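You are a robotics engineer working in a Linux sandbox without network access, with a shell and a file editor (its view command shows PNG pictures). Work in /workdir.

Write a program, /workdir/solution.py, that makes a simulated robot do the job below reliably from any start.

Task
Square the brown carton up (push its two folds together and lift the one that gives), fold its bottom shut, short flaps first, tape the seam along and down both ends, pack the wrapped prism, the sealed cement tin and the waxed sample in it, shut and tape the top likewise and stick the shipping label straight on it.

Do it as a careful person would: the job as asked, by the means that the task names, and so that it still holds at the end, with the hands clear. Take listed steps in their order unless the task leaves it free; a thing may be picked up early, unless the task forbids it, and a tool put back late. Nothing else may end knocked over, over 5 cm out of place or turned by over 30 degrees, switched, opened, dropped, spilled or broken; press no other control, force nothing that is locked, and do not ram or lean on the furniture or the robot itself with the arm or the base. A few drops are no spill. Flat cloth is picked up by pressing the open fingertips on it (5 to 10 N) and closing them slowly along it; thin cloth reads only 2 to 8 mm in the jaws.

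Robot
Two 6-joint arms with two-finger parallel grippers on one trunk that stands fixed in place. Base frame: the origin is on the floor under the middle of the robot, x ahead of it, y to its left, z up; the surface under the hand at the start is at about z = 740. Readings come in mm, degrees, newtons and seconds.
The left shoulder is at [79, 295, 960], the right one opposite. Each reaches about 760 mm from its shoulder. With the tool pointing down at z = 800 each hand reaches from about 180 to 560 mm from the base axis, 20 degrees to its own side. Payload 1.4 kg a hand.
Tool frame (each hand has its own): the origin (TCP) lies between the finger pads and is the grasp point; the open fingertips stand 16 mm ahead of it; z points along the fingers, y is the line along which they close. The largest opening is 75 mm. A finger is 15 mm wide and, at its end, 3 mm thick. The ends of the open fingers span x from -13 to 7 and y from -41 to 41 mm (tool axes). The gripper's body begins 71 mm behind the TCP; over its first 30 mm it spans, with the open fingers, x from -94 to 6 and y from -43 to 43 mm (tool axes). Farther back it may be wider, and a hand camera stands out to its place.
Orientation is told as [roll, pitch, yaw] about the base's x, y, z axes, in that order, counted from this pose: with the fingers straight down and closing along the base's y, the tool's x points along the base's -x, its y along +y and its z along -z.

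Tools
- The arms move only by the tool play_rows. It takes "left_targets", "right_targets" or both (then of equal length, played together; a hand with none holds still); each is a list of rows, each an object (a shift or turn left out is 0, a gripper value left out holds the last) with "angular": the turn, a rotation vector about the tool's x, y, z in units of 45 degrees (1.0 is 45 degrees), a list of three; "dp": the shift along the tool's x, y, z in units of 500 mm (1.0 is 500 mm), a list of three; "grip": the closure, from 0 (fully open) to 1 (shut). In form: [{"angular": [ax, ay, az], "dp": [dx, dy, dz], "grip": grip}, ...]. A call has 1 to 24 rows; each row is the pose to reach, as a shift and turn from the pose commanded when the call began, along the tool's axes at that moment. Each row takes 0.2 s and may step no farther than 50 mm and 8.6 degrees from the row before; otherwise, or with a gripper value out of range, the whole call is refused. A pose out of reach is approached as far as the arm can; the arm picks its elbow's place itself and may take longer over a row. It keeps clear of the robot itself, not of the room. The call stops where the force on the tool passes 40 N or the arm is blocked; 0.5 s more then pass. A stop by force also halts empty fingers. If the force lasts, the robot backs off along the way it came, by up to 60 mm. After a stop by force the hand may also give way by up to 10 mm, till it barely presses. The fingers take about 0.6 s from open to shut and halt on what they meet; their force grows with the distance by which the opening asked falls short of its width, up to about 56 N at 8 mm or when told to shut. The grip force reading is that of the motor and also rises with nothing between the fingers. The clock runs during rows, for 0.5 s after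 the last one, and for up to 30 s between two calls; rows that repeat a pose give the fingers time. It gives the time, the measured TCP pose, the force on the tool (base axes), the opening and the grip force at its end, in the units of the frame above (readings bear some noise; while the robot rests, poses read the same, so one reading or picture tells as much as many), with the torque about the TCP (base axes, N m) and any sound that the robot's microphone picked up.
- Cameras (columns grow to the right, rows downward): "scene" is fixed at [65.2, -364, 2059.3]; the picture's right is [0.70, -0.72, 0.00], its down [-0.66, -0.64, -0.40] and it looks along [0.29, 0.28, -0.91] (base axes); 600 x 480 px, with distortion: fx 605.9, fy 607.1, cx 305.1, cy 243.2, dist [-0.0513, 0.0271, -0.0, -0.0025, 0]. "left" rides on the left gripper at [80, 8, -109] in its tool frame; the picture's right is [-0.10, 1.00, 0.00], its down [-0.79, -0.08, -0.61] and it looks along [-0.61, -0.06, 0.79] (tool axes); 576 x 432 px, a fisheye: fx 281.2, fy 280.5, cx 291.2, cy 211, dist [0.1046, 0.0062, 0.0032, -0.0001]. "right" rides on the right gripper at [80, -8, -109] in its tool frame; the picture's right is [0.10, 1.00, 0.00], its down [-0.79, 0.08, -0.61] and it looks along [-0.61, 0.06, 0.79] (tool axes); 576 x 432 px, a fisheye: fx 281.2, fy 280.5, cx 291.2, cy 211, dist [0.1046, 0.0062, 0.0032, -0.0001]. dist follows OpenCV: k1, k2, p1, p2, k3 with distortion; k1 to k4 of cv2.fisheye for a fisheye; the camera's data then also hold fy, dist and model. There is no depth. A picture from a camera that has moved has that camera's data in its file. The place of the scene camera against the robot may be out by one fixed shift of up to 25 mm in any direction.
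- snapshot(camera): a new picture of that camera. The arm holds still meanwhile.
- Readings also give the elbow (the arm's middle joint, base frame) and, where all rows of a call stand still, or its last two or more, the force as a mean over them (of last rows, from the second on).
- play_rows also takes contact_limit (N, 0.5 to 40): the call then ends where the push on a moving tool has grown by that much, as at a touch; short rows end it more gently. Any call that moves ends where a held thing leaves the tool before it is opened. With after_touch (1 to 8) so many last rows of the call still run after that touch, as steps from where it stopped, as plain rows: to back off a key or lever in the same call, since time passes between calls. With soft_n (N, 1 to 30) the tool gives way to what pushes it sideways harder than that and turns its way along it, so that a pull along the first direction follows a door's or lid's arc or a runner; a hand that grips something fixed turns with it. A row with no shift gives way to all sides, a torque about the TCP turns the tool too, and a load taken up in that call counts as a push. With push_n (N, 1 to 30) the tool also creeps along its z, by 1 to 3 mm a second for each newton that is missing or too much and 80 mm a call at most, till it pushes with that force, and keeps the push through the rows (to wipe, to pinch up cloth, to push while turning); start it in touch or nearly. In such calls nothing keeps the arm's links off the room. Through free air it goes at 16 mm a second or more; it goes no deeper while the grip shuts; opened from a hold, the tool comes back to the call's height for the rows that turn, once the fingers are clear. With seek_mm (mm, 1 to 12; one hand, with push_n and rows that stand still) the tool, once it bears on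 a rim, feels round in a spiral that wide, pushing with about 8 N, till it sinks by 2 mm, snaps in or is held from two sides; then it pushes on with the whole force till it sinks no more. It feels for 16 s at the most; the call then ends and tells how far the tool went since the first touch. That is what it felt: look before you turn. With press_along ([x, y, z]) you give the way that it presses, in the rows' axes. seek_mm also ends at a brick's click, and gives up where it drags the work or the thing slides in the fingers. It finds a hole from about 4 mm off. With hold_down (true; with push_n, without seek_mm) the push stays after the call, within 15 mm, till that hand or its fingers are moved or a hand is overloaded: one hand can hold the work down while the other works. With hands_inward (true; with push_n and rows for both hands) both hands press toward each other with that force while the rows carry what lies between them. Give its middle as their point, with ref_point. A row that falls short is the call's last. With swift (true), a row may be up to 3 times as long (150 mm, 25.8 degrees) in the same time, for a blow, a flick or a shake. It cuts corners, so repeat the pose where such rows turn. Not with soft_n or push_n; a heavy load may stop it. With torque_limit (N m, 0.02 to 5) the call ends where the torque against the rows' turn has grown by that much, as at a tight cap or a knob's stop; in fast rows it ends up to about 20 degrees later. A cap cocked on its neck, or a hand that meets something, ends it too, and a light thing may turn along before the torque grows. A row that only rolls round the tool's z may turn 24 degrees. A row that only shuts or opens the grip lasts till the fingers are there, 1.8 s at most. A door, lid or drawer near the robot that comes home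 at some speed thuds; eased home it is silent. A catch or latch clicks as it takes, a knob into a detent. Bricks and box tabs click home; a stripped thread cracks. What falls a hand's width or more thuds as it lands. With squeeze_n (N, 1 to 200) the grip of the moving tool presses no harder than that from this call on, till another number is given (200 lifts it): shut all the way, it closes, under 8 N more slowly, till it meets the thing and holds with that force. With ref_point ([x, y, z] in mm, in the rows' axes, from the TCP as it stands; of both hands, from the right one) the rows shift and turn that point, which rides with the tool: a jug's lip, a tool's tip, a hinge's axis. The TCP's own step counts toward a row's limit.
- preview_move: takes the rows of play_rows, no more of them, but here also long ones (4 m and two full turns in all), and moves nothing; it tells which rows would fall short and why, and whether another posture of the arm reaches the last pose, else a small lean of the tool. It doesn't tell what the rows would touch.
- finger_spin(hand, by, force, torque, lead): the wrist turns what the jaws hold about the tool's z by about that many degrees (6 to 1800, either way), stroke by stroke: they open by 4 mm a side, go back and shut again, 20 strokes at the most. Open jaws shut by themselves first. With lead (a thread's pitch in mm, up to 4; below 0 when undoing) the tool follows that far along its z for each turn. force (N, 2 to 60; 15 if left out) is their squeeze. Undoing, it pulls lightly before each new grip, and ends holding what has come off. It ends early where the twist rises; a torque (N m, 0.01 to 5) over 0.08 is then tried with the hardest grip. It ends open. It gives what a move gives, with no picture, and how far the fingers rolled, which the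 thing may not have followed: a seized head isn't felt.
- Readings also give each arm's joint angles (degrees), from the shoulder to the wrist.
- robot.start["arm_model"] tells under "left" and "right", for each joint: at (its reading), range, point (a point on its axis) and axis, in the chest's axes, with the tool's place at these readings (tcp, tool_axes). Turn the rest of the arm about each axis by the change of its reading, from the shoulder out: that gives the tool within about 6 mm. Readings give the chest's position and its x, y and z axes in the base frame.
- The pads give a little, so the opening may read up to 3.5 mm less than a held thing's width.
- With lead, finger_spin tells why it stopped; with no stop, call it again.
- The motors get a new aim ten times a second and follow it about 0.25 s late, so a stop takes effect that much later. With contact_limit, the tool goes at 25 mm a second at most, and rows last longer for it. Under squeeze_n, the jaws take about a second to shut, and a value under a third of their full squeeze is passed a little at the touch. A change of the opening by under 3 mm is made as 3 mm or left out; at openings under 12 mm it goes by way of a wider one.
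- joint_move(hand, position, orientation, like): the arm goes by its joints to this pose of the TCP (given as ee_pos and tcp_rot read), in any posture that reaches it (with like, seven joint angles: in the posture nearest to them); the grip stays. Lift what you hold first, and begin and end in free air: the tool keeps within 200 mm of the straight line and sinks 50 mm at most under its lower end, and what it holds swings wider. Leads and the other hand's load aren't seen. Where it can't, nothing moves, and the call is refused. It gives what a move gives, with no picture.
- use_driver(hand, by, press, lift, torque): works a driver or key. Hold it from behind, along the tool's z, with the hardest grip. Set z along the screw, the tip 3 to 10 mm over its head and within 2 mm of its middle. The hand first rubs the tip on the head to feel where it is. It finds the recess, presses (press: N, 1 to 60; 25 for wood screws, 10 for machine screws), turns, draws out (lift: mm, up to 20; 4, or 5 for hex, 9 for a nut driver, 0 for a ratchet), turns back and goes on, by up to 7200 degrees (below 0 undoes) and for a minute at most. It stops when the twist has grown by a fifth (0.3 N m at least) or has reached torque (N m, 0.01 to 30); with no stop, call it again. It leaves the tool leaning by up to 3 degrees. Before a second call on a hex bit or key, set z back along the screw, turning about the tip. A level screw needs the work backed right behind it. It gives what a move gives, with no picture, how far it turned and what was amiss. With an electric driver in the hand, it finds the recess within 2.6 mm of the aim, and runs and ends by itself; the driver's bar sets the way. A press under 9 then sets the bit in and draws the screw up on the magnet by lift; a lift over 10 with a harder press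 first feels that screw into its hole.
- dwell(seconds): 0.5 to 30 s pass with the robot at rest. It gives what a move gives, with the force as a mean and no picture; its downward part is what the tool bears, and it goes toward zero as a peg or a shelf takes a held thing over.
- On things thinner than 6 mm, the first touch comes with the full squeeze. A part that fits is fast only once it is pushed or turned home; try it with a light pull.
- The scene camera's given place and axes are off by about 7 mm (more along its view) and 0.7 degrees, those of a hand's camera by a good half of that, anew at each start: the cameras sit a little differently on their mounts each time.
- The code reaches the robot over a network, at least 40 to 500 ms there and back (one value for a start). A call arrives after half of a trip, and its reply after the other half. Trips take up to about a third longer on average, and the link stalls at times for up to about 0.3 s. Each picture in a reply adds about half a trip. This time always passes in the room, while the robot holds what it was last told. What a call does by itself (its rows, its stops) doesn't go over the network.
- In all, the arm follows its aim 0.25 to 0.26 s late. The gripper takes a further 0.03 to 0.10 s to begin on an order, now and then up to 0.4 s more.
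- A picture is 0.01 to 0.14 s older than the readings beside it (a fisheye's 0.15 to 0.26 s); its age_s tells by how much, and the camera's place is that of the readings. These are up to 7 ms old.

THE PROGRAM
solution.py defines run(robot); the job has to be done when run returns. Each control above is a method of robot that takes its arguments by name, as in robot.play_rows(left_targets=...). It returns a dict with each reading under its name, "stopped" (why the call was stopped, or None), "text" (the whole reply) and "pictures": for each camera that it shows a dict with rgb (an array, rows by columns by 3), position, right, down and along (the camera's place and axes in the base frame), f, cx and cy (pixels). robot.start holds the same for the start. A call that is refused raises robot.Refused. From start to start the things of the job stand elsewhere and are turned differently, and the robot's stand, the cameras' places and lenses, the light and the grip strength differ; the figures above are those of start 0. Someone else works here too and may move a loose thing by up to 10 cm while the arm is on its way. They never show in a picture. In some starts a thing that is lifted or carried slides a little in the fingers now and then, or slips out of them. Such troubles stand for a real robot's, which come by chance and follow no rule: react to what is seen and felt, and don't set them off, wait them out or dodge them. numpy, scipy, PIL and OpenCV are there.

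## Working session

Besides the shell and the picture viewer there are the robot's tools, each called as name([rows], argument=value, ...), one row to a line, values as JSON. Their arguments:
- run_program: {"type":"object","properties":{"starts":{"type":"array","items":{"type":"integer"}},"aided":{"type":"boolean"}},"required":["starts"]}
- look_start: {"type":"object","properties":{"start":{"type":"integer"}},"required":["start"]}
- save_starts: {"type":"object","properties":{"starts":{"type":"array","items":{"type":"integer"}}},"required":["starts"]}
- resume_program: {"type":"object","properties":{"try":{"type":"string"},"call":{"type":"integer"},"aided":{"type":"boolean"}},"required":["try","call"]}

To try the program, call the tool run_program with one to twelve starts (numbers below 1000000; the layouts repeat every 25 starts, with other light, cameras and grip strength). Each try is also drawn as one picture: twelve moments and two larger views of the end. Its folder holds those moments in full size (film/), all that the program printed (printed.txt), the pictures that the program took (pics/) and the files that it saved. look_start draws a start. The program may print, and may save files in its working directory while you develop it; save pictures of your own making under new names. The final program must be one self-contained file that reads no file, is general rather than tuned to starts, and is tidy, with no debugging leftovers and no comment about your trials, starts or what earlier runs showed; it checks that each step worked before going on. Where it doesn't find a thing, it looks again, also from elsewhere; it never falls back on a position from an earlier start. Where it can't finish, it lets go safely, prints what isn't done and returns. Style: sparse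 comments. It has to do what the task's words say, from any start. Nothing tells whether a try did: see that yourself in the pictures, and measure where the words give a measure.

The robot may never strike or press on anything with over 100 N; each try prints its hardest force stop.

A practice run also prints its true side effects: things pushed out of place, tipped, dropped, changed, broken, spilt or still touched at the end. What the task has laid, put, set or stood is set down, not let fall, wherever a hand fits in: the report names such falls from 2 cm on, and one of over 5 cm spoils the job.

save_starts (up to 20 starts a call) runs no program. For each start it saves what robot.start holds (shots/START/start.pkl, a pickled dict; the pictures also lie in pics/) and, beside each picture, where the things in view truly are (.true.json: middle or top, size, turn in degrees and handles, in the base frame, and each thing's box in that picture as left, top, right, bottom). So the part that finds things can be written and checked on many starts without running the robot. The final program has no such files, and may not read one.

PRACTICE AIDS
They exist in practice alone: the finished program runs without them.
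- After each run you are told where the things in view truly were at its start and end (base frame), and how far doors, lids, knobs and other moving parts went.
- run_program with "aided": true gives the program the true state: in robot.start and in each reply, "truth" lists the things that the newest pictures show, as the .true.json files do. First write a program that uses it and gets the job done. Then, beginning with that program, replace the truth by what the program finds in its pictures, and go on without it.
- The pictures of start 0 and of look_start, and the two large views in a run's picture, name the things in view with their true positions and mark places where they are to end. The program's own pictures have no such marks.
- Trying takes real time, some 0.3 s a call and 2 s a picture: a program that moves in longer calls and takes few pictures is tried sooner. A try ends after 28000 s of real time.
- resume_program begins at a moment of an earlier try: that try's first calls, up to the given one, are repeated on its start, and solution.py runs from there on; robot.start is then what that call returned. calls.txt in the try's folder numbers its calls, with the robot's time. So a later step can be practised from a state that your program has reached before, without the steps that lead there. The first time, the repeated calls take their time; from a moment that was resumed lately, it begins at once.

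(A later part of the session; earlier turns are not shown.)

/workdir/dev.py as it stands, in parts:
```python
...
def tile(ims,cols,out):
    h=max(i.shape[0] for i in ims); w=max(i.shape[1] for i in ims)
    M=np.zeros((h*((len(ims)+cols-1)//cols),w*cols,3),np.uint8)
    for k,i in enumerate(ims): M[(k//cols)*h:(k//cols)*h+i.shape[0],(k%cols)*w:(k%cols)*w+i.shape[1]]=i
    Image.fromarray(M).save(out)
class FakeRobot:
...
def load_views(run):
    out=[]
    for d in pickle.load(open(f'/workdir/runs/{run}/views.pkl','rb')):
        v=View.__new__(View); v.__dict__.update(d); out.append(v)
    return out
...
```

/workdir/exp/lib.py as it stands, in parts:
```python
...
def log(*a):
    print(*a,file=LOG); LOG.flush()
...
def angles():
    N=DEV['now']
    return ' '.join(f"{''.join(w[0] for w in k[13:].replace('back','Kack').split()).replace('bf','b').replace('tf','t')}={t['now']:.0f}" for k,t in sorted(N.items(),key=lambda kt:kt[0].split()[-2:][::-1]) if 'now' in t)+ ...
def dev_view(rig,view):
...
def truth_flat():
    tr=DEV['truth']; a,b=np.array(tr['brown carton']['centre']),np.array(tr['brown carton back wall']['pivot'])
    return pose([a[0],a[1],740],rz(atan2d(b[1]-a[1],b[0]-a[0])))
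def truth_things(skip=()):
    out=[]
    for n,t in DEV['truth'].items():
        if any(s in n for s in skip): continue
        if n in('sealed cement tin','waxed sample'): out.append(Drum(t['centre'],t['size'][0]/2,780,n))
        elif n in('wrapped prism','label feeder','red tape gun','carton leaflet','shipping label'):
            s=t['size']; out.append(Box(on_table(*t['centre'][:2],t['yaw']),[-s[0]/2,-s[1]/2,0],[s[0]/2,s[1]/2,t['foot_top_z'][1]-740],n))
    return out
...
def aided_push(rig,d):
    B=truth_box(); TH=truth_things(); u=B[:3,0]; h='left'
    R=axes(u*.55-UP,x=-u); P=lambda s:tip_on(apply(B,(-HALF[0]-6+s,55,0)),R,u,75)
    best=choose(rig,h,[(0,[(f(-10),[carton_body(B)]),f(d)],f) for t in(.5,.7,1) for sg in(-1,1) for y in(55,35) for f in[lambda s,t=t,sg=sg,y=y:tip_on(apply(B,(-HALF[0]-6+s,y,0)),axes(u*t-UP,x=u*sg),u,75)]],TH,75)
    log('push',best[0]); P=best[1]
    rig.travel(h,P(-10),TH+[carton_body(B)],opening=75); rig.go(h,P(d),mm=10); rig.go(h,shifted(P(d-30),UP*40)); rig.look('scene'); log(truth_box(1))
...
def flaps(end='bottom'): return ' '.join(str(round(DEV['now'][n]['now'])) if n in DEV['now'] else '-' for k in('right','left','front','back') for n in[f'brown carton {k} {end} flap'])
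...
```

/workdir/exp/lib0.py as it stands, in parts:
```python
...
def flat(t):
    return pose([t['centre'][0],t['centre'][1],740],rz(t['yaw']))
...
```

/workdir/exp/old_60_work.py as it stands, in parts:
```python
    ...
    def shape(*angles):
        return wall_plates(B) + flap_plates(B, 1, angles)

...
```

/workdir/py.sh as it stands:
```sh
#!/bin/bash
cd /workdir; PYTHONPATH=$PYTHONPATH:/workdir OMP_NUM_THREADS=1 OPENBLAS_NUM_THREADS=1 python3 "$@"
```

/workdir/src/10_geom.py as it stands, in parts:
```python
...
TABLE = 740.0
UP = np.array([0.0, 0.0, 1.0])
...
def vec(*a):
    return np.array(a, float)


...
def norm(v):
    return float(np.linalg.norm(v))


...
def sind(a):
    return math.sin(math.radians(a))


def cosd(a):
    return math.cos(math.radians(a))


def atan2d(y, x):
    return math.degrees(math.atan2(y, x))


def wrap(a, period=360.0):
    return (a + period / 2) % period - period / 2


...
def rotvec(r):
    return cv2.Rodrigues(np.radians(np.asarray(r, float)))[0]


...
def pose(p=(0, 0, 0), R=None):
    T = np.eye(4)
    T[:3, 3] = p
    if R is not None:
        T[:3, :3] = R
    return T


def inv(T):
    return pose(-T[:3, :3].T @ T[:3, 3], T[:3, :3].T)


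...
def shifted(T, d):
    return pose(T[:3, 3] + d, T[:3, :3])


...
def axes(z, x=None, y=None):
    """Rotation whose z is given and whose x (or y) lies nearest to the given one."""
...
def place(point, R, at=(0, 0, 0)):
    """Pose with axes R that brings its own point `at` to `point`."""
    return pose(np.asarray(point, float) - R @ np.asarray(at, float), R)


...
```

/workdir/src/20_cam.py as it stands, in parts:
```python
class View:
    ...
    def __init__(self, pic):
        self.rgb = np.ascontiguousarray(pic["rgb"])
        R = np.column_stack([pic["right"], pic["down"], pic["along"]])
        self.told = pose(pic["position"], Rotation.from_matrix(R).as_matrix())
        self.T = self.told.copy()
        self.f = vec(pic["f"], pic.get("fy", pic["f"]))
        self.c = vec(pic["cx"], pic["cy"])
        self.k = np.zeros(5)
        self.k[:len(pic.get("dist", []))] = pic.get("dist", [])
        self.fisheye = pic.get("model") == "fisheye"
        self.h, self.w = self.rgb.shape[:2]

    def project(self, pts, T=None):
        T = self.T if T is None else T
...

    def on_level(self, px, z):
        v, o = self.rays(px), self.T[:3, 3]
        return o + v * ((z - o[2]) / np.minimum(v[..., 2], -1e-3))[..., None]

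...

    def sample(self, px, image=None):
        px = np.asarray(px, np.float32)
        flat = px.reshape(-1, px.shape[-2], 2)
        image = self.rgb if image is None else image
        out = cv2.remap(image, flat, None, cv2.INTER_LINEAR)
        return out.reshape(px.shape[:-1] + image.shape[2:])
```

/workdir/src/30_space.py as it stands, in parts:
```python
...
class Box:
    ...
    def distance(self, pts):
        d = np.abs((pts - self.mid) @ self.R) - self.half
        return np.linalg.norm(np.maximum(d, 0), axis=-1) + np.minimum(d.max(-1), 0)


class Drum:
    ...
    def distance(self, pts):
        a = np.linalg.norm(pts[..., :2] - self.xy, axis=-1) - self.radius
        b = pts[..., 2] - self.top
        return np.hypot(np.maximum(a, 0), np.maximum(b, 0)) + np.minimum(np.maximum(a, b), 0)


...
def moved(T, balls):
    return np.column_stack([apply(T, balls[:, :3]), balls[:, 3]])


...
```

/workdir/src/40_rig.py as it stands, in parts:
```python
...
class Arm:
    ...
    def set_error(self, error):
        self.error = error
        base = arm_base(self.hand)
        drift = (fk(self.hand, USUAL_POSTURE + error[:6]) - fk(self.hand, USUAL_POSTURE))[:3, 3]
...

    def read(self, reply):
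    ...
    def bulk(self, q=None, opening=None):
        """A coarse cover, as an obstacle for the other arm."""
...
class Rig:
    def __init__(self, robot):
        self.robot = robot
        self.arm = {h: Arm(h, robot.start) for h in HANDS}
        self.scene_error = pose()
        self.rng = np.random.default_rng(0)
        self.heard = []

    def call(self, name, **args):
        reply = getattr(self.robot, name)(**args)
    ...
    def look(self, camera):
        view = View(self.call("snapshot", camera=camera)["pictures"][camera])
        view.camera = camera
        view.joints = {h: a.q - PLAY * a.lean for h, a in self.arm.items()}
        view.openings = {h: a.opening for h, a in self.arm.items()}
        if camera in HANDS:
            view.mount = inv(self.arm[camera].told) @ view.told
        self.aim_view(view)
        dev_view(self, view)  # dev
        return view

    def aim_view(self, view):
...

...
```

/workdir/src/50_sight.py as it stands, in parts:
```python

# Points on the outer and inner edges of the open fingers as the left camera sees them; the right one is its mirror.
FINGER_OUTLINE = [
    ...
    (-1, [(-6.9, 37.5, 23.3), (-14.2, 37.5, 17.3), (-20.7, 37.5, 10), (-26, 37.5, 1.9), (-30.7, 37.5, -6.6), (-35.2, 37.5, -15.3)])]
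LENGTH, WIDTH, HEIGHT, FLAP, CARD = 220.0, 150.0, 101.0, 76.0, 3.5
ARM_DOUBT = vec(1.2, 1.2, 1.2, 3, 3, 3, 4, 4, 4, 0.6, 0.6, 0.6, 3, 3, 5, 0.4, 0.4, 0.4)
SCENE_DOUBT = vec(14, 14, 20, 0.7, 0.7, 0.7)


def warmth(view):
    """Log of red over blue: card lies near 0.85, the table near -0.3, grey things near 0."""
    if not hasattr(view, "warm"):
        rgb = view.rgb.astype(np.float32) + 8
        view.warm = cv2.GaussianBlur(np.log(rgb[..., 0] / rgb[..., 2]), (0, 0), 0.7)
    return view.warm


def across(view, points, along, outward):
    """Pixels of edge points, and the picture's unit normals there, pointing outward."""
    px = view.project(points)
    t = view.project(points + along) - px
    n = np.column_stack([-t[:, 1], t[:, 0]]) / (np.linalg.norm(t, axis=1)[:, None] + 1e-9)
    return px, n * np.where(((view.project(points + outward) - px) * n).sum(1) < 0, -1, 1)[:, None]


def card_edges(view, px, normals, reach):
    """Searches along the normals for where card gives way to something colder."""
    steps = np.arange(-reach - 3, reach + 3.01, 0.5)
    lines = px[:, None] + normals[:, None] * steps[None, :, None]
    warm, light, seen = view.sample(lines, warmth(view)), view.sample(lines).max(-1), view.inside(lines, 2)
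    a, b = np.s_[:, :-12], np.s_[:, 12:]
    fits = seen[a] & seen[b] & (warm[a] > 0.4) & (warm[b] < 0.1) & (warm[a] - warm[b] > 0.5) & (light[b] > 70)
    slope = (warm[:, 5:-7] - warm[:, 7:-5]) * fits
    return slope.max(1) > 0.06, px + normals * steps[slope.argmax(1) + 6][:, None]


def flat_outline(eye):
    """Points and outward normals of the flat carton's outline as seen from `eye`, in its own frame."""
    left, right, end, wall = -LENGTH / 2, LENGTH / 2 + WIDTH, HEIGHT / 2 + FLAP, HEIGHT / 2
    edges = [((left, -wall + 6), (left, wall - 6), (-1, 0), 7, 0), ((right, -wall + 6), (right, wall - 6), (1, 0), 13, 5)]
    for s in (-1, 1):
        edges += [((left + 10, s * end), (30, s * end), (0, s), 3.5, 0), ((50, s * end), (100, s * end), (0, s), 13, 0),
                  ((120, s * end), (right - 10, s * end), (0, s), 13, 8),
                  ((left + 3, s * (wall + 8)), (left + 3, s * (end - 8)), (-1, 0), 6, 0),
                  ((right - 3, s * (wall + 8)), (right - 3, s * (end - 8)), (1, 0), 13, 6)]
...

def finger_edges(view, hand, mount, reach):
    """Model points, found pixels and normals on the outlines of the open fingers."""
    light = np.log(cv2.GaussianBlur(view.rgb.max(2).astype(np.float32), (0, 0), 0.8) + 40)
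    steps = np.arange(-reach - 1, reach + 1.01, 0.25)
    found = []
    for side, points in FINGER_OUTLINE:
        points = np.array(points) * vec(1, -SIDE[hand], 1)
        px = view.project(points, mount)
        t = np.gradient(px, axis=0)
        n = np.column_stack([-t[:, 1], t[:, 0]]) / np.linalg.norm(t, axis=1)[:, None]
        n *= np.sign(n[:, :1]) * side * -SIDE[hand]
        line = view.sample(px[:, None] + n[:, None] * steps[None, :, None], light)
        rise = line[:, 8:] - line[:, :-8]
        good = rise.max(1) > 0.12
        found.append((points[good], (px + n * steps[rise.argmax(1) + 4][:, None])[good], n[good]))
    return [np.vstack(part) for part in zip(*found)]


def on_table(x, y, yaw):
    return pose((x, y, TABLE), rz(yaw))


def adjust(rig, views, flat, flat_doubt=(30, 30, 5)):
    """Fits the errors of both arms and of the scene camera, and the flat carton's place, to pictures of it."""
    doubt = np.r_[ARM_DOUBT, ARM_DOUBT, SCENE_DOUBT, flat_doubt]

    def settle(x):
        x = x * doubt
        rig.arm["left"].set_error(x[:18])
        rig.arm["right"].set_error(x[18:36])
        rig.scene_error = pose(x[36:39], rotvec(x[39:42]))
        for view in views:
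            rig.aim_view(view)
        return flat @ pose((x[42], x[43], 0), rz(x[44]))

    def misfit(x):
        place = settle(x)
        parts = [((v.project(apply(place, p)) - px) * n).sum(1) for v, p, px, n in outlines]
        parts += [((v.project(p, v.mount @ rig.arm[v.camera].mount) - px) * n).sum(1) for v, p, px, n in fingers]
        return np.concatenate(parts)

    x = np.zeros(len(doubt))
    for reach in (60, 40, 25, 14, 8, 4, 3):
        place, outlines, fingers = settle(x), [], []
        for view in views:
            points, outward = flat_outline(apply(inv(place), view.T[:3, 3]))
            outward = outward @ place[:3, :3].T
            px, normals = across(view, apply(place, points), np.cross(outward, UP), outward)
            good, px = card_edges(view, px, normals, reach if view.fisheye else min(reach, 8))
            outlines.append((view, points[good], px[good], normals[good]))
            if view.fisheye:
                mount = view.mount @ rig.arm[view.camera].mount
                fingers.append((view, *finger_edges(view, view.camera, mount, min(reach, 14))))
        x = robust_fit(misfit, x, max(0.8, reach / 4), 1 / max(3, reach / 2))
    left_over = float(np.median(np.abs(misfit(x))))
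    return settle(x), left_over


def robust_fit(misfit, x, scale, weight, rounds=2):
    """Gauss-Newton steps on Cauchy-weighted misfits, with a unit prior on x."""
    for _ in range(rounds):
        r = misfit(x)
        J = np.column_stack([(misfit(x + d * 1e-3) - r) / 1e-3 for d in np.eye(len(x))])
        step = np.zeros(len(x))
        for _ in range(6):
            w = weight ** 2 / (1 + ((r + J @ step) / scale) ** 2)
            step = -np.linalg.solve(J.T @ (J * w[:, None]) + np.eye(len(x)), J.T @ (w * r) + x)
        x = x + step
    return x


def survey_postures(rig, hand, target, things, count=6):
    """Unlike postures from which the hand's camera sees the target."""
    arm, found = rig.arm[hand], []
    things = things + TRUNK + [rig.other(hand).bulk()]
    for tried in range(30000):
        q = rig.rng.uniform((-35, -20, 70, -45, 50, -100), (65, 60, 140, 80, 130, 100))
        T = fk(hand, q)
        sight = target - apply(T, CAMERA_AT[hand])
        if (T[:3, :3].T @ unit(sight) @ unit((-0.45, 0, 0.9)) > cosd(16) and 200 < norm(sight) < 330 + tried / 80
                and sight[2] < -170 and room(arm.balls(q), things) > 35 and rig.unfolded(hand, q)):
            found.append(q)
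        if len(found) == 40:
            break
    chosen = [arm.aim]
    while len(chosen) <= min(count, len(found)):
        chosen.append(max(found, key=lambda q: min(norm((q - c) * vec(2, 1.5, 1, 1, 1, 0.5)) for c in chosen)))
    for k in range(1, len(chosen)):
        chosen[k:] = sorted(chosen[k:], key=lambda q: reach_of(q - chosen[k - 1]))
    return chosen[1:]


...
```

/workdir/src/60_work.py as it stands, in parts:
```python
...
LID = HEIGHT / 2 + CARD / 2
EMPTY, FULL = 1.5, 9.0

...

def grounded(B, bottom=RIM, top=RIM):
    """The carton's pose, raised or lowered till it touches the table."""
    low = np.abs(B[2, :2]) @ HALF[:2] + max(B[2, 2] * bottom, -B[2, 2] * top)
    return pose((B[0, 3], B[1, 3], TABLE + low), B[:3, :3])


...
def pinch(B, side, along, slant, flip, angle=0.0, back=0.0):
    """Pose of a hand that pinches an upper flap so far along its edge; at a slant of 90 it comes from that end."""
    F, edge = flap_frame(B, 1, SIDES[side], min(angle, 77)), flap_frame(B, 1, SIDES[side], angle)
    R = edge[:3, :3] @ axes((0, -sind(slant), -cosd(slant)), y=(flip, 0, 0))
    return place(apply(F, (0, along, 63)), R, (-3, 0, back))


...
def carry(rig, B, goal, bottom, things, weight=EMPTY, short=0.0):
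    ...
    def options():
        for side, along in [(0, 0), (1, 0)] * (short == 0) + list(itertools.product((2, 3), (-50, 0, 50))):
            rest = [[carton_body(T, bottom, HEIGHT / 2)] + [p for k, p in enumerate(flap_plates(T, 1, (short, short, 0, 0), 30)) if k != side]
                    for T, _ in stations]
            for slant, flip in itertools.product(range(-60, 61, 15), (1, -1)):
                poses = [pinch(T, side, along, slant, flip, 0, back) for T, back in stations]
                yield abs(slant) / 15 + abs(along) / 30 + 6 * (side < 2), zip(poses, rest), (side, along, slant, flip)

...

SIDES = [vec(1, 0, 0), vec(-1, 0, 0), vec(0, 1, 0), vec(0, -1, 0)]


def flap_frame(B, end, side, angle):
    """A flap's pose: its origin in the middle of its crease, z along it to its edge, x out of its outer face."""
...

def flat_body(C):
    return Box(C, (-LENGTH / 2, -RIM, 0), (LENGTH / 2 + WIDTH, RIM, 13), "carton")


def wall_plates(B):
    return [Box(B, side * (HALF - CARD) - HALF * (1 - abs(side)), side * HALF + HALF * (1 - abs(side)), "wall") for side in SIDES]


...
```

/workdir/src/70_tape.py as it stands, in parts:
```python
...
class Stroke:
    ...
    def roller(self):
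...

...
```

View /workdir/v/a.png

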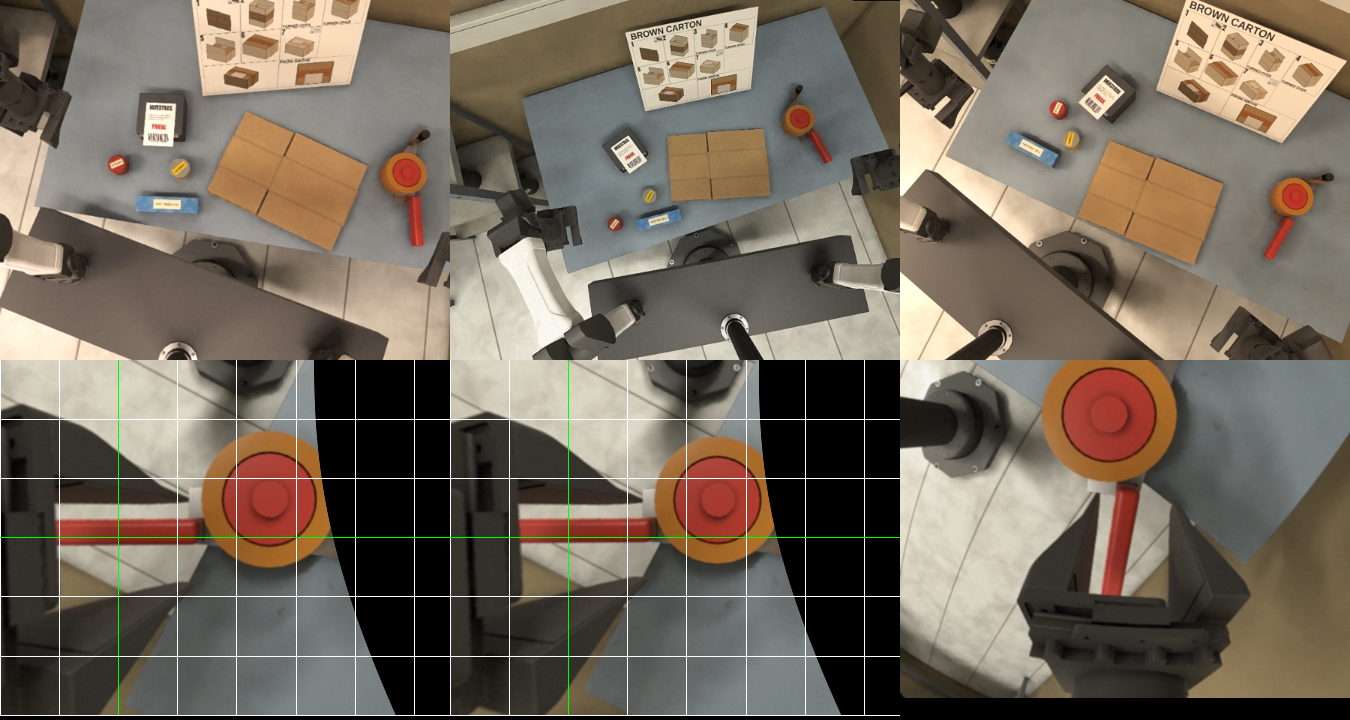

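```bash
cd /workdir && mkdir -p old && cp -r src old/src1 && cp exp/lib.py old/lib1.py && python3 - <<'EOF'
s=open('src/50_sight.py').read()
def part(a,b=None): return s[s.index(a):s.index(b) if b else None]
finger_outline=part('# Points on the outer','LENGTH, WIDTH')
finger_edges=part('def finger_edges','def on_table')
robust=part('def robust_fit','def survey_postures')
postures=part('def survey_postures')
open('src/48_things.py','w').write('''

LENGTH, WIDTH, HEIGHT, FLAP, CARD = 220.0, 150.0, 101.0, 76.0, 3.5
HALF = vec(LENGTH / 2 + CARD, WIDTH / 2 + CARD, HEIGHT / 2)
RIM = HEIGHT / 2 + FLAP
LID = HEIGHT / 2 + CARD / 2
SIDES = [vec(1, 0, 0), vec(-1, 0, 0), vec(0, 1, 0), vec(0, -1, 0)]
OPEN, SHUT = (0, 0, 0, 0), (90, 90, 90, 90)


def on_table(x, y, yaw, height=0.0):
    return pose((x, y, TABLE + height), rz(yaw))


def heading(T):
    return atan2d(T[1, 0], T[0, 0])


def block(low, high):
    return np.array(list(itertools.product(*zip(low, high))), float)


def cylinder(x, y, radius, low, high):
    return np.array([(x + radius * cosd(a), y + radius * sind(a), z) for a in range(0, 360, 15) for z in (low, high)])


def slab(section, half):
    return np.array([(x, y, z) for x, z in section for y in (-half, half)], float)


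def flap_frame(B, end, side, angle):
    """A flap's pose: its origin in the middle of its crease, z along it to its edge, x out of its outer face."""
    out = UP * end
    at = side * (HALF - CARD / 2) + out * (HEIGHT / 2 - 0.5 - CARD * abs(side[0]))
    return B @ pose(at, axes(out * cosd(angle) - side * sind(angle), x=side * cosd(angle) + out * sind(angle)))


def flap_plates(B, end, angles=OPEN, thick=CARD):
    return [Box(flap_frame(B, end, side, angle), (-thick / 2, -half, 0), (thick / 2, half, FLAP))
            for side, angle, half in zip(SIDES, angles, (72, 72, 107, 107))]


def wall_plates(B):
    return [Box(B, side * (HALF - CARD) - HALF * (1 - abs(side)), side * HALF + HALF * (1 - abs(side))) for side in SIDES]


def carton_body(B, bottom=RIM, top=RIM):
    return Box(B, (-HALF[0], -HALF[1], -bottom), (HALF[0], HALF[1], top))


def grounded(B, bottom=RIM, top=RIM):
    """The carton's pose, raised or lowered till it touches the table."""
    low = np.abs(B[2, :2]) @ HALF[:2] + max(B[2, 2] * bottom, -B[2, 2] * top)
    return pose((B[0, 3], B[1, 3], TABLE + low), B[:3, :3])


class Thing:
    """Something on the table. `looks` gives its convex solids by colour, `hint` the colour to search for, `period` its symmetry."""

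    def __init__(self, name, looks, hint, height, period, *boxes):
        self.name, self.looks, self.hint, self.height, self.period, self.boxes = name, looks, hint, height, period, boxes
        self.T = None

    def body(self, T=None):
        return [Box(self.T if T is None else T, *box) for box in self.boxes]


class Item(Thing):
    """A thing to be packed. Its pose is that of its middle."""

    def __init__(self, name, colour, hint, length, width, weight):
        half = vec(length, width, 40) / 2
        self.round = length == width
        solid = cylinder(0, 0, width / 2, -20, 20) if self.round else block(-half, half)
        super().__init__(name, {colour: [solid]}, hint, 20, 0 if self.round else 180, (-half, half))
        self.length, self.width, self.weight = length, width, weight
        self.packed = None

    def body(self, T=None):
        T = self.T if T is None else T
        return [Drum(T[:2, 3], self.width / 2, T[2, 3] + 20)] if self.round else super().body(T)

    def balls(self):
        reach = (self.length - self.width) / 2
        return np.array([(x, 0, 0, self.width / 2) for x in np.linspace(-reach, reach, 1 + int(reach / 10))])


class Carton(Thing):
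    """The squared carton: x along it, z through its ends. `flaps` holds the angles at the +z and the -z end."""

    def __init__(self, T):
        super().__init__("carton", None, "card", 0, 180)
        self.T, self.weight, self.corner, self.flaps = T, 1.5, 90.0, {1: OPEN, -1: OPEN}
        self.reshape()

    def solids(self, corner, upper):
        shear = np.array([[1, -cosd(corner), 0], [0, sind(corner), 0], [0, 0, 1]])
        plates = wall_plates(pose()) + flap_plates(pose(), 1, upper) + flap_plates(pose(), -1, self.flaps[-1])
        return {"card": [(block(-p.half, p.half) @ p.R.T + p.mid) @ shear.T for p in plates]}

    def reshape(self, upper=None, lower=None):
        self.flaps = {1: upper or self.flaps[1], -1: lower or self.flaps[-1]}
        self.bottom, self.top = (LID + (RIM - LID) * cosd(min(self.flaps[end])) for end in (-1, 1))
        self.looks = self.solids(self.corner, self.flaps[1])

    def body(self, T=None):
        return [carton_body(self.T if T is None else T, self.bottom, self.top)]


def flat_carton():
    """Its origin lies under the middle of the wall that is on the table; the top flaps point along +y."""
    walls = [(-110, 0), (110, 0), (260, 5), (260, 13), (40, 13), (-110, 7)]
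    short = [(-107, 0), (110, 0), (257, 6), (257, 13), (40, 12), (-107, 6)]
    solids = [slab(walls, HEIGHT / 2), slab(short, RIM - 4), block((-107, -RIM, 0), (107, RIM, CARD)), block((43, -RIM, 9), (257, RIM, 13))]
    return Thing("carton", {"card": solids}, "card", 0, 360, ((-110, -RIM, 0), (260, RIM, 13)))


def tape_gun():
    """Its origin is in the handle, x points toward the roller."""
    red = [block((-59, -11, -16), (72, 11, 16)), cylinder(128, 26, 38, 24, 25)]
    return Thing("tape gun", {"red": red}, "red", 29, 360,
                 ((-60, -12, -29), (75, 12, 17)), ((72, -30, -29), (184, 82, 29)), ((180, -48, -29), (248, 10, 29)))


def label_feeder():
    """Its origin is the middle of the label, whose free end points along -y."""
    looks = {"dark": [block((-60, -25, -75), (60, 85, -1))], "white": [block((-38, -57, -0.2), (38, 57, 0))]}
    return Thing("label feeder", looks, "dark", 75, 360, ((-60, -33, -75), (60, 85, 0)), ((-38, -57, -2), (38, -30, 1)))


def leaflet():
    board = np.array([(x, y, z) for x in (-210, 210) for y, z in ((-96, 2), (-94, 0), (37, 265), (39, 263))], float)
    return Thing("leaflet", {"white": [board]}, "white", 0, 360,
                 ((-210, -97, 0), (210, 97, 90)), ((-210, -52, 0), (210, 97, 180)), ((-210, -7, 0), (210, 97, 265)))


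def contents():
    return [Item("wrapped prism", "blue", "blue", 160, 40, 4.5), Item("sealed cement tin", "warm", "yellow", 54, 54, 1.4),
            Item("waxed sample", "red", "red", 50, 50, 1.4)]
''')
open('src/50_sight.py','w').write('''

def ramp(value, low, high):
    return np.clip((value - low) / (high - low), 0, 1)


# From a pixel's warmth (red over blue), green and light, all as logs against the table's, to its share of a colour.
COLOURS = {
    "table": lambda w, g, l: ramp(np.abs(w), 0.14, 0.07) * ramp(l, -0.45, -0.3) * ramp(l, 0.4, 0.25),
    "card": lambda w, g, l: ramp(w, 0.08, 0.66) * ramp(np.abs(g - 0.06), 0.22, 0.14),
    "tape": lambda w, g, l: ramp(w, 0.85, 1.05) * ramp(np.abs(g - 0.08), 0.22, 0.14),
    "red": lambda w, g, l: ramp(g, 0, -0.3),
    "yellow": lambda w, g, l: ramp(g, 0.17, 0.3),
    "blue": lambda w, g, l: ramp(w, -0.02, -0.36),
    "warm": lambda w, g, l: ramp(w, 0.03, 0.2),
    "white": lambda w, g, l: ramp(l, -0.1, 0.35) * ramp(w, 0.6, 0.4),
    "paper": lambda w, g, l: ramp(w, 0.62, 0.34) * ramp(w, 0.04, 0.14) * ramp(l, -0.25, 0),
    "dark": lambda w, g, l: ramp(l, -0.12, -0.42) * ramp(np.abs(w - 0.1), 0.25, 0.12),
}


def tones(view):
    r, g, b = np.log(cv2.GaussianBlur(view.rgb.astype(np.float32), (0, 0), 0.7) + 8).transpose(2, 0, 1)
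    return np.dstack([r - b, g - (r + b) / 2, (r + g + b) / 3])


def level_grid(z, step):
    x, y = np.meshgrid(np.arange(150.0, 1100, step), np.arange(-1000.0, 800, step), indexing="ij")
    return np.dstack([x, y, np.full_like(x, z)])


def table_tone(views):
    """The table is the coldest large surface before the robot."""
    points, found = level_grid(TABLE, 8)[26:80, 65:170], []
    for view in views:
        px = view.project(points)
        found.append(view.sample(px, tones(view))[view.sample(px, view.clear) > 0.9])
    found = np.vstack(found)
    found = found[found[:, 2] > np.median(found[:, 2]) - 0.25]
    return np.median(found[np.abs(found[:, 0] - np.percentile(found[:, 0], 18)) < 0.06], 0)


def share(view, colour):
    if colour not in view.shares:
        view.shares[colour] = COLOURS[colour](*(tones(view) - view.tint).transpose(2, 0, 1)).astype(np.float32)
    return view.shares[colour]


def level_map(views, colour, z, step=5):
    """The share of a colour all over a level plane."""
    grid = level_grid(z, step)
    total, weight = np.zeros((2, *grid.shape[:2]), np.float32)
    for view in views:
        px, sight = view.project(grid), grid - view.T[:3, 3]
        seen = view.sample(px, view.clear) * (-sight[..., 2] > 0.5 * np.linalg.norm(sight, axis=-1))
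        total += view.sample(px, share(view, colour)) * seen
        weight += seen
    return grid, total / np.maximum(weight, 1)


def table_outline(views, known):
    """The convex hull of what is seen of the table top, and of points known to lie on it."""
    grid, table = level_map(views, "table", TABLE)
    count, labels, stats, _ = cv2.connectedComponentsWithStats(
        cv2.morphologyEx((table > 0.55).astype(np.uint8), cv2.MORPH_OPEN, cv2.getStructuringElement(cv2.MORPH_ELLIPSE, (7, 7))))
    large = [k for k in range(1, count) if stats[k, 4] > 0.1 * stats[1:, 4].max()]
    return cv2.convexHull(np.vstack([grid[np.isin(labels, large)], *known])[:, :2].astype(np.float32))


def silhouette(solids, eye, step):
    """Points on the outline of convex solids as seen from the eye, as weights of their corners, and the normals there."""
    corners = np.vstack(solids) - eye
    local = corners @ axes(corners.mean(0), x=(1, 0.3, 0.1))
    weights, normals, cones, first = [], [], [], 0
    for solid in solids if local[:, 2].min() > 15 else []:
        own = local[first:first + len(solid)]
        a = first + cv2.convexHull((1000 * own[:, :2] / own[:, 2:]).astype(np.float32), returnPoints=False)[:, 0]
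        b, first = np.roll(a, -1), first + len(solid)
        n = np.cross(corners[b], corners[a])
        cones.append(n / (np.linalg.norm(n, axis=1)[:, None] + 1e-9))
        run = np.r_[0, np.cumsum(np.linalg.norm(n, axis=1) / np.linalg.norm(corners[a], axis=1))]
        edge, t = np.divmod(np.interp(np.arange(step / 2, run[-1], step), run, np.arange(len(run))), 1)
        edge, pick = edge.astype(int), np.eye(len(corners))
        weights.append(pick[a[edge]] * (1 - t[:, None]) + pick[b[edge]] * t[:, None])
        normals.append(cones[-1][edge])
    weights, normals = np.vstack([np.zeros((0, len(corners))), *weights]), np.vstack([np.zeros((0, 3)), *normals])
    free = np.ones(len(weights), bool)
    for cone, off in itertools.product(cones, (0.3, 5)):
        free &= ((weights @ corners + off * normals) @ cone.T).max(1) > 0
    return weights[free], normals[free]


def edges(view, colour, points, normals, reach):
    """Searches so far (mm) along the normals for where a colour ends: which points show, which have an edge, and how far out."""
    pixel = max(0.6, norm(points.mean(0) - view.T[:3, 3]) / view.f[0])
    steps = np.arange(-6 - round(2 * reach / pixel), 7 + round(2 * reach / pixel)) * pixel / 2
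    lines = view.project(points[:, None] + normals[:, None] * steps[:, None])
    own, clear = view.sample(lines, share(view, colour)), view.sample(lines, view.clear) > 0.9
    fits = clear[:, :-12] & clear[:, 12:] & (np.maximum(own[:, :-12], own[:, 3:-9]) > 0.65) & (own[:, 12:] < 0.4)
    slope = (own[:, 4:-8] - own[:, 8:-4]) * fits
    peak = np.abs(np.arange(slope.shape[1]) - slope.argmax(1)[:, None]) <= 3
    weight = np.maximum(slope, 0) ** 2 * peak + 1e-12
    return clear[:, len(steps) // 2], slope.max(1) > 0.15, weight @ steps[6:-6] / weight.sum(1)


def traced(looks, views, reach, step=8.0):
    """For each view and colour: the outline's weights, the edges found, their normals, and how many points show."""
    for view, (colour, solids) in itertools.product(views, looks.items()):
        weights, normals = silhouette(solids, view.T[:3, 3], step)
        if len(weights):
            points = weights @ np.vstack(solids)
            shown, good, out = edges(view, colour, points, normals, reach)
            yield view, colour, weights[good], (points + normals * out[:, None])[good], normals[good], (shown | good).sum()


def placed(looks, T):
    return {colour: [apply(T, solid) for solid in solids] for colour, solids in looks.items()}


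def nudged(T, x):
    return pose(T[:3, 3] + (x[0], x[1], 0), rz(x[2]) @ T[:3, :3])


def robust_fit(misfit, x, scale, weight, rounds=2):
    """Gauss-Newton steps on Cauchy-weighted misfits, with a unit prior on x. Also gives the doubt that is left."""
    for _ in range(rounds):
        r = misfit(x)
        J = np.column_stack([(misfit(x + d * 1e-3) - r) / 1e-3 for d in np.eye(len(x))])
        step = np.zeros(len(x))
        for _ in range(6):
            w = weight ** 2 / (1 + ((r + J @ step) / scale) ** 2)
            spread = np.linalg.inv(J.T @ (J * w[:, None]) + np.eye(len(x)))
            step = -spread @ (J.T @ (w * r) + x)
        x = x + step
    return x, np.sqrt(np.diag(spread))


def fit_outline(shape, doubt, views, reaches=(12, 8, 5, 4)):
    """Fits the numbers that shape() takes to the pictures. Also gives their doubt and the share of the outline that agrees."""
    def misfit(x):
        corners = {colour: np.vstack(solids) for colour, solids in shape(x * doubt).items()}
        return np.concatenate([[0]] + [((w @ corners[colour] - p) * n).sum(1) for _, colour, w, p, n, _ in found])

    x = np.zeros(len(doubt))
    for reach in reaches:
        found = list(traced(shape(x * doubt), views, reach))
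        x, left = robust_fit(misfit, x, reach / 2.5, 0.25, 1)
    return x * doubt, left * doubt, (np.abs(misfit(x)) < 3.5).sum() / (4 + sum(f[-1] for f in found))


def agreement(looks, views, shifts, depth):
    """How well the outline agrees with the pictures after each of the shifts."""
    total, count = np.zeros(len(shifts)), 1
    for view, (colour, solids) in itertools.product(views, looks.items()):
        weights, normals = silhouette(solids, view.T[:3, 3], np.ptp(np.vstack(solids), axis=0).max() / 12)
        if len(weights):
            inner, outer = (view.project(weights @ np.vstack(solids) + side * depth * normals + shifts[:, None]) for side in (-1, 1))
            own = share(view, colour)
            value = view.sample(inner, own) * (1 - view.sample(outer, own)) * view.sample(outer, view.clear) - view.sample(inner, share(view, "table"))
            total += (value * view.sample(inner, view.clear)).sum(1)
            count += len(weights)
    return total / count


def sweep(thing, views, T, reach, turn):
    """The best pose on a coarse grid round T."""
    corners = np.vstack(sum(thing.looks.values(), []))
    size, middle = np.ptp(corners, axis=0), (corners.min(0) + corners.max(0)) / 2
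    step = 12.0 if size[1] > 125 else 7.0
    line = np.arange(-(reach // step), reach // step + 1) * step
    shifts = np.array([(x, y, 0) for x in line for y in line if math.hypot(x, y) <= reach])
    turns = np.linspace(-turn, turn, 1 + 2 * math.ceil(turn * size.max() / step / 130)) if thing.period else [0]
    best = (-math.inf, T)
    for P in (turned(T, rz(a), apply(T, middle)) for a in turns):
        values = agreement(placed(thing.looks, P), views, shifts, 0.75 * step)
        if values.max() > best[0]:
            best = (values.max(), shifted(P, shifts[values.argmax()]))
    return best


def refine(thing, views, T):
    """The pose near T that fits the pictures, and how well (0 where they show too little of the thing)."""
    x, doubt, agreed = fit_outline(lambda x: placed(thing.looks, nudged(T, x)), vec(12, 12, 6 if thing.period else 0.01), views)
    return agreed * (doubt[:2].max() < 4), nudged(T, x)


def track(thing, views):
    """Like refine, for a thing that may have been shifted."""
    near = refine(thing, views, thing.T)
    if near[0] > 0.66:
        return near
    far = refine(thing, views, sweep(thing, views, thing.T, 130, 45)[1])
    return far if far[0] > near[0] + 0.05 else near


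def discover(thing, views, table, others):
    """Like refine, for a thing that may lie anywhere on the table."""
    corners = np.vstack(next(iter(thing.looks.values())))
    size, middle = np.ptp(corners, axis=0), (corners.min(0) + corners.max(0)) / 2
    grid, hint = level_map(views, thing.hint, TABLE + thing.height + middle[2])
    on_top = cv2.fillConvexPoly(np.zeros(hint.shape, np.uint8), ((table[:, 0] - grid[0, 0, :2]) / 5)[:, ::-1].astype(np.int32), 1)
    hint *= cv2.dilate(on_top, np.ones((25, 25), np.uint8))
    for body in others:
        hint *= body.distance(grid * (1, 1, 0) + UP * (TABLE + 5)) > 5
    hint, found = cv2.GaussianBlur(hint, (0, 0), size[:2].min() / 15), []
    for _ in range(4):
        seed = grid[np.unravel_index(hint.argmax(), hint.shape)]
        if hint.max() > 0.04:
            best = sorted(views, key=lambda v: -v.sample(v.project(seed + (corners - middle) / 2), v.clear).mean() - 0.2 * (not v.fisheye))
            found.append(sweep(thing, best[:2], place(seed, rz(-90), middle), 20 + size.max() / 4, thing.period / 2))
        hint *= np.linalg.norm(grid - seed, axis=-1) > 30 + size.max() / 3
    return max([refine(thing, views, T) for _, T in sorted(found, key=lambda f: -f[0])[:2]] + [(0.0, None)], key=lambda f: f[0])
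''')
open('src/52_calib.py','w').write('\n\n'+finger_outline+'''ARM_DOUBT = vec(1.2, 1.2, 1.2, 3, 3, 3, 4, 4, 4, 0.6, 0.6, 0.6, 3, 3, 5, 0.4, 0.4, 0.4)
SCENE_DOUBT = vec(14, 14, 20, 0.7, 0.7, 0.7)


'''+finger_edges+'''def adjust(rig, views, flat, flat_doubt=(30, 30, 5)):
    """Fits the errors of both arms and of the scene camera, and the flat carton's place, to pictures of it."""
    doubt, guess = np.r_[ARM_DOUBT, ARM_DOUBT, SCENE_DOUBT, flat_doubt], flat.T

    def settle(x):
        x = x * doubt
        rig.arm["left"].set_error(x[:18])
        rig.arm["right"].set_error(x[18:36])
        rig.scene_error = pose(x[36:39], rotvec(x[39:42]))
        for view in views:
            rig.aim_view(view)
        flat.T = nudged(guess, x[42:])

    def misfit(x):
        settle(x)
        parts = [((v.project(apply(flat.T, p)) - px) * n).sum(1) for v, p, px, n in outlines]
        parts += [((v.project(p, v.mount @ rig.arm[v.camera].mount) - px) * n).sum(1) for v, p, px, n in fingers]
        return np.concatenate(parts)

    x = np.zeros(len(doubt))
    for reach in (60, 40, 25, 14, 8, 4, 3):
        settle(x)
        outlines = []
        for view, _, weights, found, normals, _ in traced(placed(flat.looks, flat.T), views, reach):
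            px = view.project(found)
            t = view.project(found + np.cross(normals, found - view.T[:3, 3]) / 500) - px
            outlines.append((view, weights @ np.vstack(flat.looks["card"]), px, t[:, ::-1] * (-1, 1) / np.linalg.norm(t, axis=1)[:, None]))
        fingers = [(v, *finger_edges(v, v.camera, v.mount @ rig.arm[v.camera].mount, min(reach, 14))) for v in views if v.fisheye]
        x = robust_fit(misfit, x, max(0.8, reach / 4), 1 / max(3, reach / 2))[0]
    return float(np.median(np.abs(misfit(x))))


'''+postures)
w=open('src/60_work.py').read()
import re
for name in('carton_body','heading','grounded','flap_frame','flap_plates','wall_plates','flat_body'):
    w=re.sub(r'def %s\(.*?\n\n\n'%name,'',w,1,flags=re.S)
w=w[w.index('EMPTY, FULL'):].replace("SIDES = [vec(1, 0, 0), vec(-1, 0, 0), vec(0, 1, 0), vec(0, -1, 0)]\n\n\n","")
open('src/60_work.py','w').write('\n\n'+w)
p=open('src/72_pack.py').read(); open('src/72_pack.py','w').write('\n\n'+p[p.index('FLOOR ='):])
c=open('src/20_cam.py').read()
c=c.replace("        self.h, self.w = self.rgb.shape[:2]\n","        self.h, self.w = self.rgb.shape[:2]\n        self.shares = {}\n")
c=c[:c.index('    def on_level')]+'''    def hide(self, balls):
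        """Notes which pixels are clear of the balls and of the picture's rim."""
        to = balls[:, :3] - self.T[:3, 3]
        far = np.linalg.norm(to, axis=1)
        keep = far > balls[:, 3] + 25
        rays = self.rays(np.dstack(np.meshgrid(np.arange(1.5, self.w, 4), np.arange(1.5, self.h, 4))))
        radius = balls[keep, 3] + np.minimum(0.02 * far[keep], 12)
        free = (rays @ to[keep].T < np.sqrt(far[keep] ** 2 - radius ** 2)).all(-1)
        self.clear = np.pad(cv2.resize(free.astype(np.float32), (self.w, self.h))[2:-2, 2:-2], 2)

'''+c[c.index('    def sample'):]
open('src/20_cam.py','w').write(c)
r=open('src/40_rig.py').read()
r=r.replace('''        self.aim_view(view)
        dev_view''','''        self.aim_view(view)
        view.hide(np.vstack([arm.bulk().balls for arm in self.arm.values()]))
        view.tint = self.tints.get(camera)
        dev_view''').replace("        self.heard = []\n","        self.heard = []\n        self.tints = {}\n").replace("a.opening for h, a in self.arm.items()}","a.opening for h, a in self.arm.items()}  # dev")
open('src/40_rig.py','w').write(r)
EOF
cat >> dev.py <<'EOF'
def prep(V,rig=None,tints=None):
    """gives old stored views their masks and tints"""
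    rig=rig or Rig(FakeRobot(20))
    for v in V:
        v.shares={}
        if not hasattr(v,'clear'):
            T=v.T; B={h:a.bulk(v.joints[h],v.openings[h]).balls for h,a in rig.arm.items()}
            if v.camera!='scene': B[v.camera]=moved(T@inv(rig.arm[v.camera].at(v.joints[v.camera])@v.mount),B[v.camera])
            v.hide(np.vstack(list(B.values())))
    tints=tints or {c:table_tone([v for v in V if v.camera==c][:6]) for c in {v.camera for v in V}}
    for v in V: v.tint=tints[v.camera]
    return V
NAMES={'tape gun':'red tape gun','label feeder':'shipping label','leaflet':'carton leaflet'}
def true_pose(thing,T):
    if thing.name=='carton':
        a,b=np.array(T['brown carton']['centre']),np.array(T['brown carton back wall']['pivot']); return on_table(a[0],a[1],atan2d(b[1]-a[1],b[0]-a[0]))
    t=T.get(NAMES.get(thing.name,thing.name))
    if t: return on_table(*(t['handles'][0] if 'handles' in t else t['centre'])[:2],t['yaw'],thing.height)
def off(thing,T,P):
    if T is None or P is None: return '?'
    D=inv(P)@T; return f"{D[0,3]:.1f},{D[1,3]:.1f}"+(f",{wrap(heading(D),thing.period):.1f}" if thing.period else '')
def draw(v,looks,reach=5,im=None,k=2):
    im=cv2.resize(v.rgb,None,fx=k,fy=k) if im is None else im
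    for c,S in looks.items():
        w,n=silhouette(S,v.T[:3,3],8)
        if not len(w): continue
        p=w@np.vstack(S); sh,good,out=edges(v,c,p,n,reach)
        for q,s,g in zip(v.project(p),sh,good): cv2.circle(im,tuple(int(x) for x in np.clip((q+.5)*k,-9,9999)),1,(0,255,0) if g else (255,0,0) if s else (0,0,255),-1)
    return im
EOF
cat > exp/v1.py <<'EOF'
from dev import *
ims=[]
for r in('036_start28','036_start53','037_start19','053_start20'):
    V=prep(load_views(r)[:13]); T={}
    for u in V: T.update(u.truth)
    table=table_outline(V[:1],[]); others=[]; im=None; o=r+': '
    for th in [flat_carton(),leaflet(),tape_gun(),label_feeder()]+contents():
        t=time.time(); s,P=discover(th,V[:1],table,others); t=time.time()-t
        if P is None: o+=th.name+' none | '; continue
        s2,P2=refine(th,V,P); th.T=P2; others+=th.body(); im=draw(V[0],placed(th.looks,P),im=im)
        o+=f"{th.name[-6:]} {t:.1f}s {s:.2f} {off(th,P,true_pose(th,T))} / {s2:.2f} {off(th,P2,true_pose(th,T))} | "
    print(o); cv2.polylines(im,[(2*V[0].project(np.c_[table[:,0],np.full(len(table),740)])).astype(np.int32)],True,(255,255,0)); ims.append(cv2.resize(im,None,fx=.6,fy=.6,interpolation=cv2.INTER_AREA))
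tile(ims,2,'v/a.png')
EOF
./py.sh exp/v1.py
```

```text
036_start28: carton 0.5s 0.96 151.2,0.4,-179.9 / 0.79 153.6,0.5,-179.4 | eaflet 0.4s 0.97 0.6,-0.0,-0.7 / 0.88 -0.5,2.0,-0.4 | pe gun 0.5s 0.88 -1.5,3.5,0.9 / 0.84 -0.0,-1.0,1.1 | feeder 0.2s 0.65 1.4,1.2,-0.8 / 0.71 0.9,-1.1,-1.1 |  prism 0.1s 0.89 0.4,-2.5,-0.1 / 0.76 1.4,-1.8,-0.6 | nt tin 0.1s 0.89 -1.7,0.4 / 0.89 -0.5,-0.2 | sample 0.1s 0.88 -0.7,-2.3 / 0.83 0.0,-1.6 | 
036_start53: carton 0.5s 0.96 0.0,0.0,-0.1 / 0.98 0.0,-0.1,0.0 | eaflet 0.4s 0.67 ? / 0.77 ? | pe gun 0.3s 0.00 -3.3,42.4,-17.9 / 0.89 -0.4,-2.4,1.2 | feeder 0.2s 0.69 0.6,0.9,-0.2 / 0.70 0.5,-0.9,-1.5 |  prism 0.1s 0.80 2.6,-2.5,-0.4 / 0.80 1.5,-1.2,-0.4 | nt tin 0.1s 0.90 -1.7,-0.2 / 0.93 -0.6,0.1 | sample 0.1s 0.71 5.5,-5.6 / 0.73 6.8,-5.6 | 
037_start19: carton 0.5s 0.97 151.2,0.7,-179.7 / 0.80 153.3,1.1,-179.3 | eaflet 0.4s 0.63 -0.3,-1.1,0.2 / 0.83 -1.4,1.1,0.6 | pe gun 0.5s 0.96 0.1,1.2,1.2 / 0.83 0.4,0.5,-0.5 | feeder 0.2s 0.17 80.0,-468.7,38.0 / 0.08 81.3,-469.8,38.1 |  prism 0.1s 0.78 2.4,0.6,-0.1 / 0.80 -0.2,-1.3,0.2 | nt tin 0.1s 0.88 -0.6,2.1 / 0.97 0.2,2.5 | sample 0.1s 0.88 0.8,-0.9 / 0.85 -1.5,-0.8 | 
053_start20: carton 0.5s 0.95 -1.6,2.4,-0.7 / 0.97 0.1,-0.0,0.1 | eaflet 0.4s 0.65 4.7,2.6,1.1 / 0.72 0.2,3.1,-0.2 | pe gun 0.5s 0.94 -6.8,4.1,-0.8 / 0.88 -3.3,1.1,-1.0 | feeder 0.2s 0.63 7.1,2.9,0.1 / 0.65 5.0,-2.9,1.2 |  prism 0.1s 0.93 3.7,7.1,-1.0 / 0.57 1.1,-1.4,-0.6 | nt tin 0.1s 0.89 -2.2,7.7 / 0.71 3.2,2.2 | sample 0.1s 0.85 -4.6,6.1 / 0.61 -0.3,1.3 | <stdin>:400: DeprecationWarning: 'count' is passed as positional argument
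```

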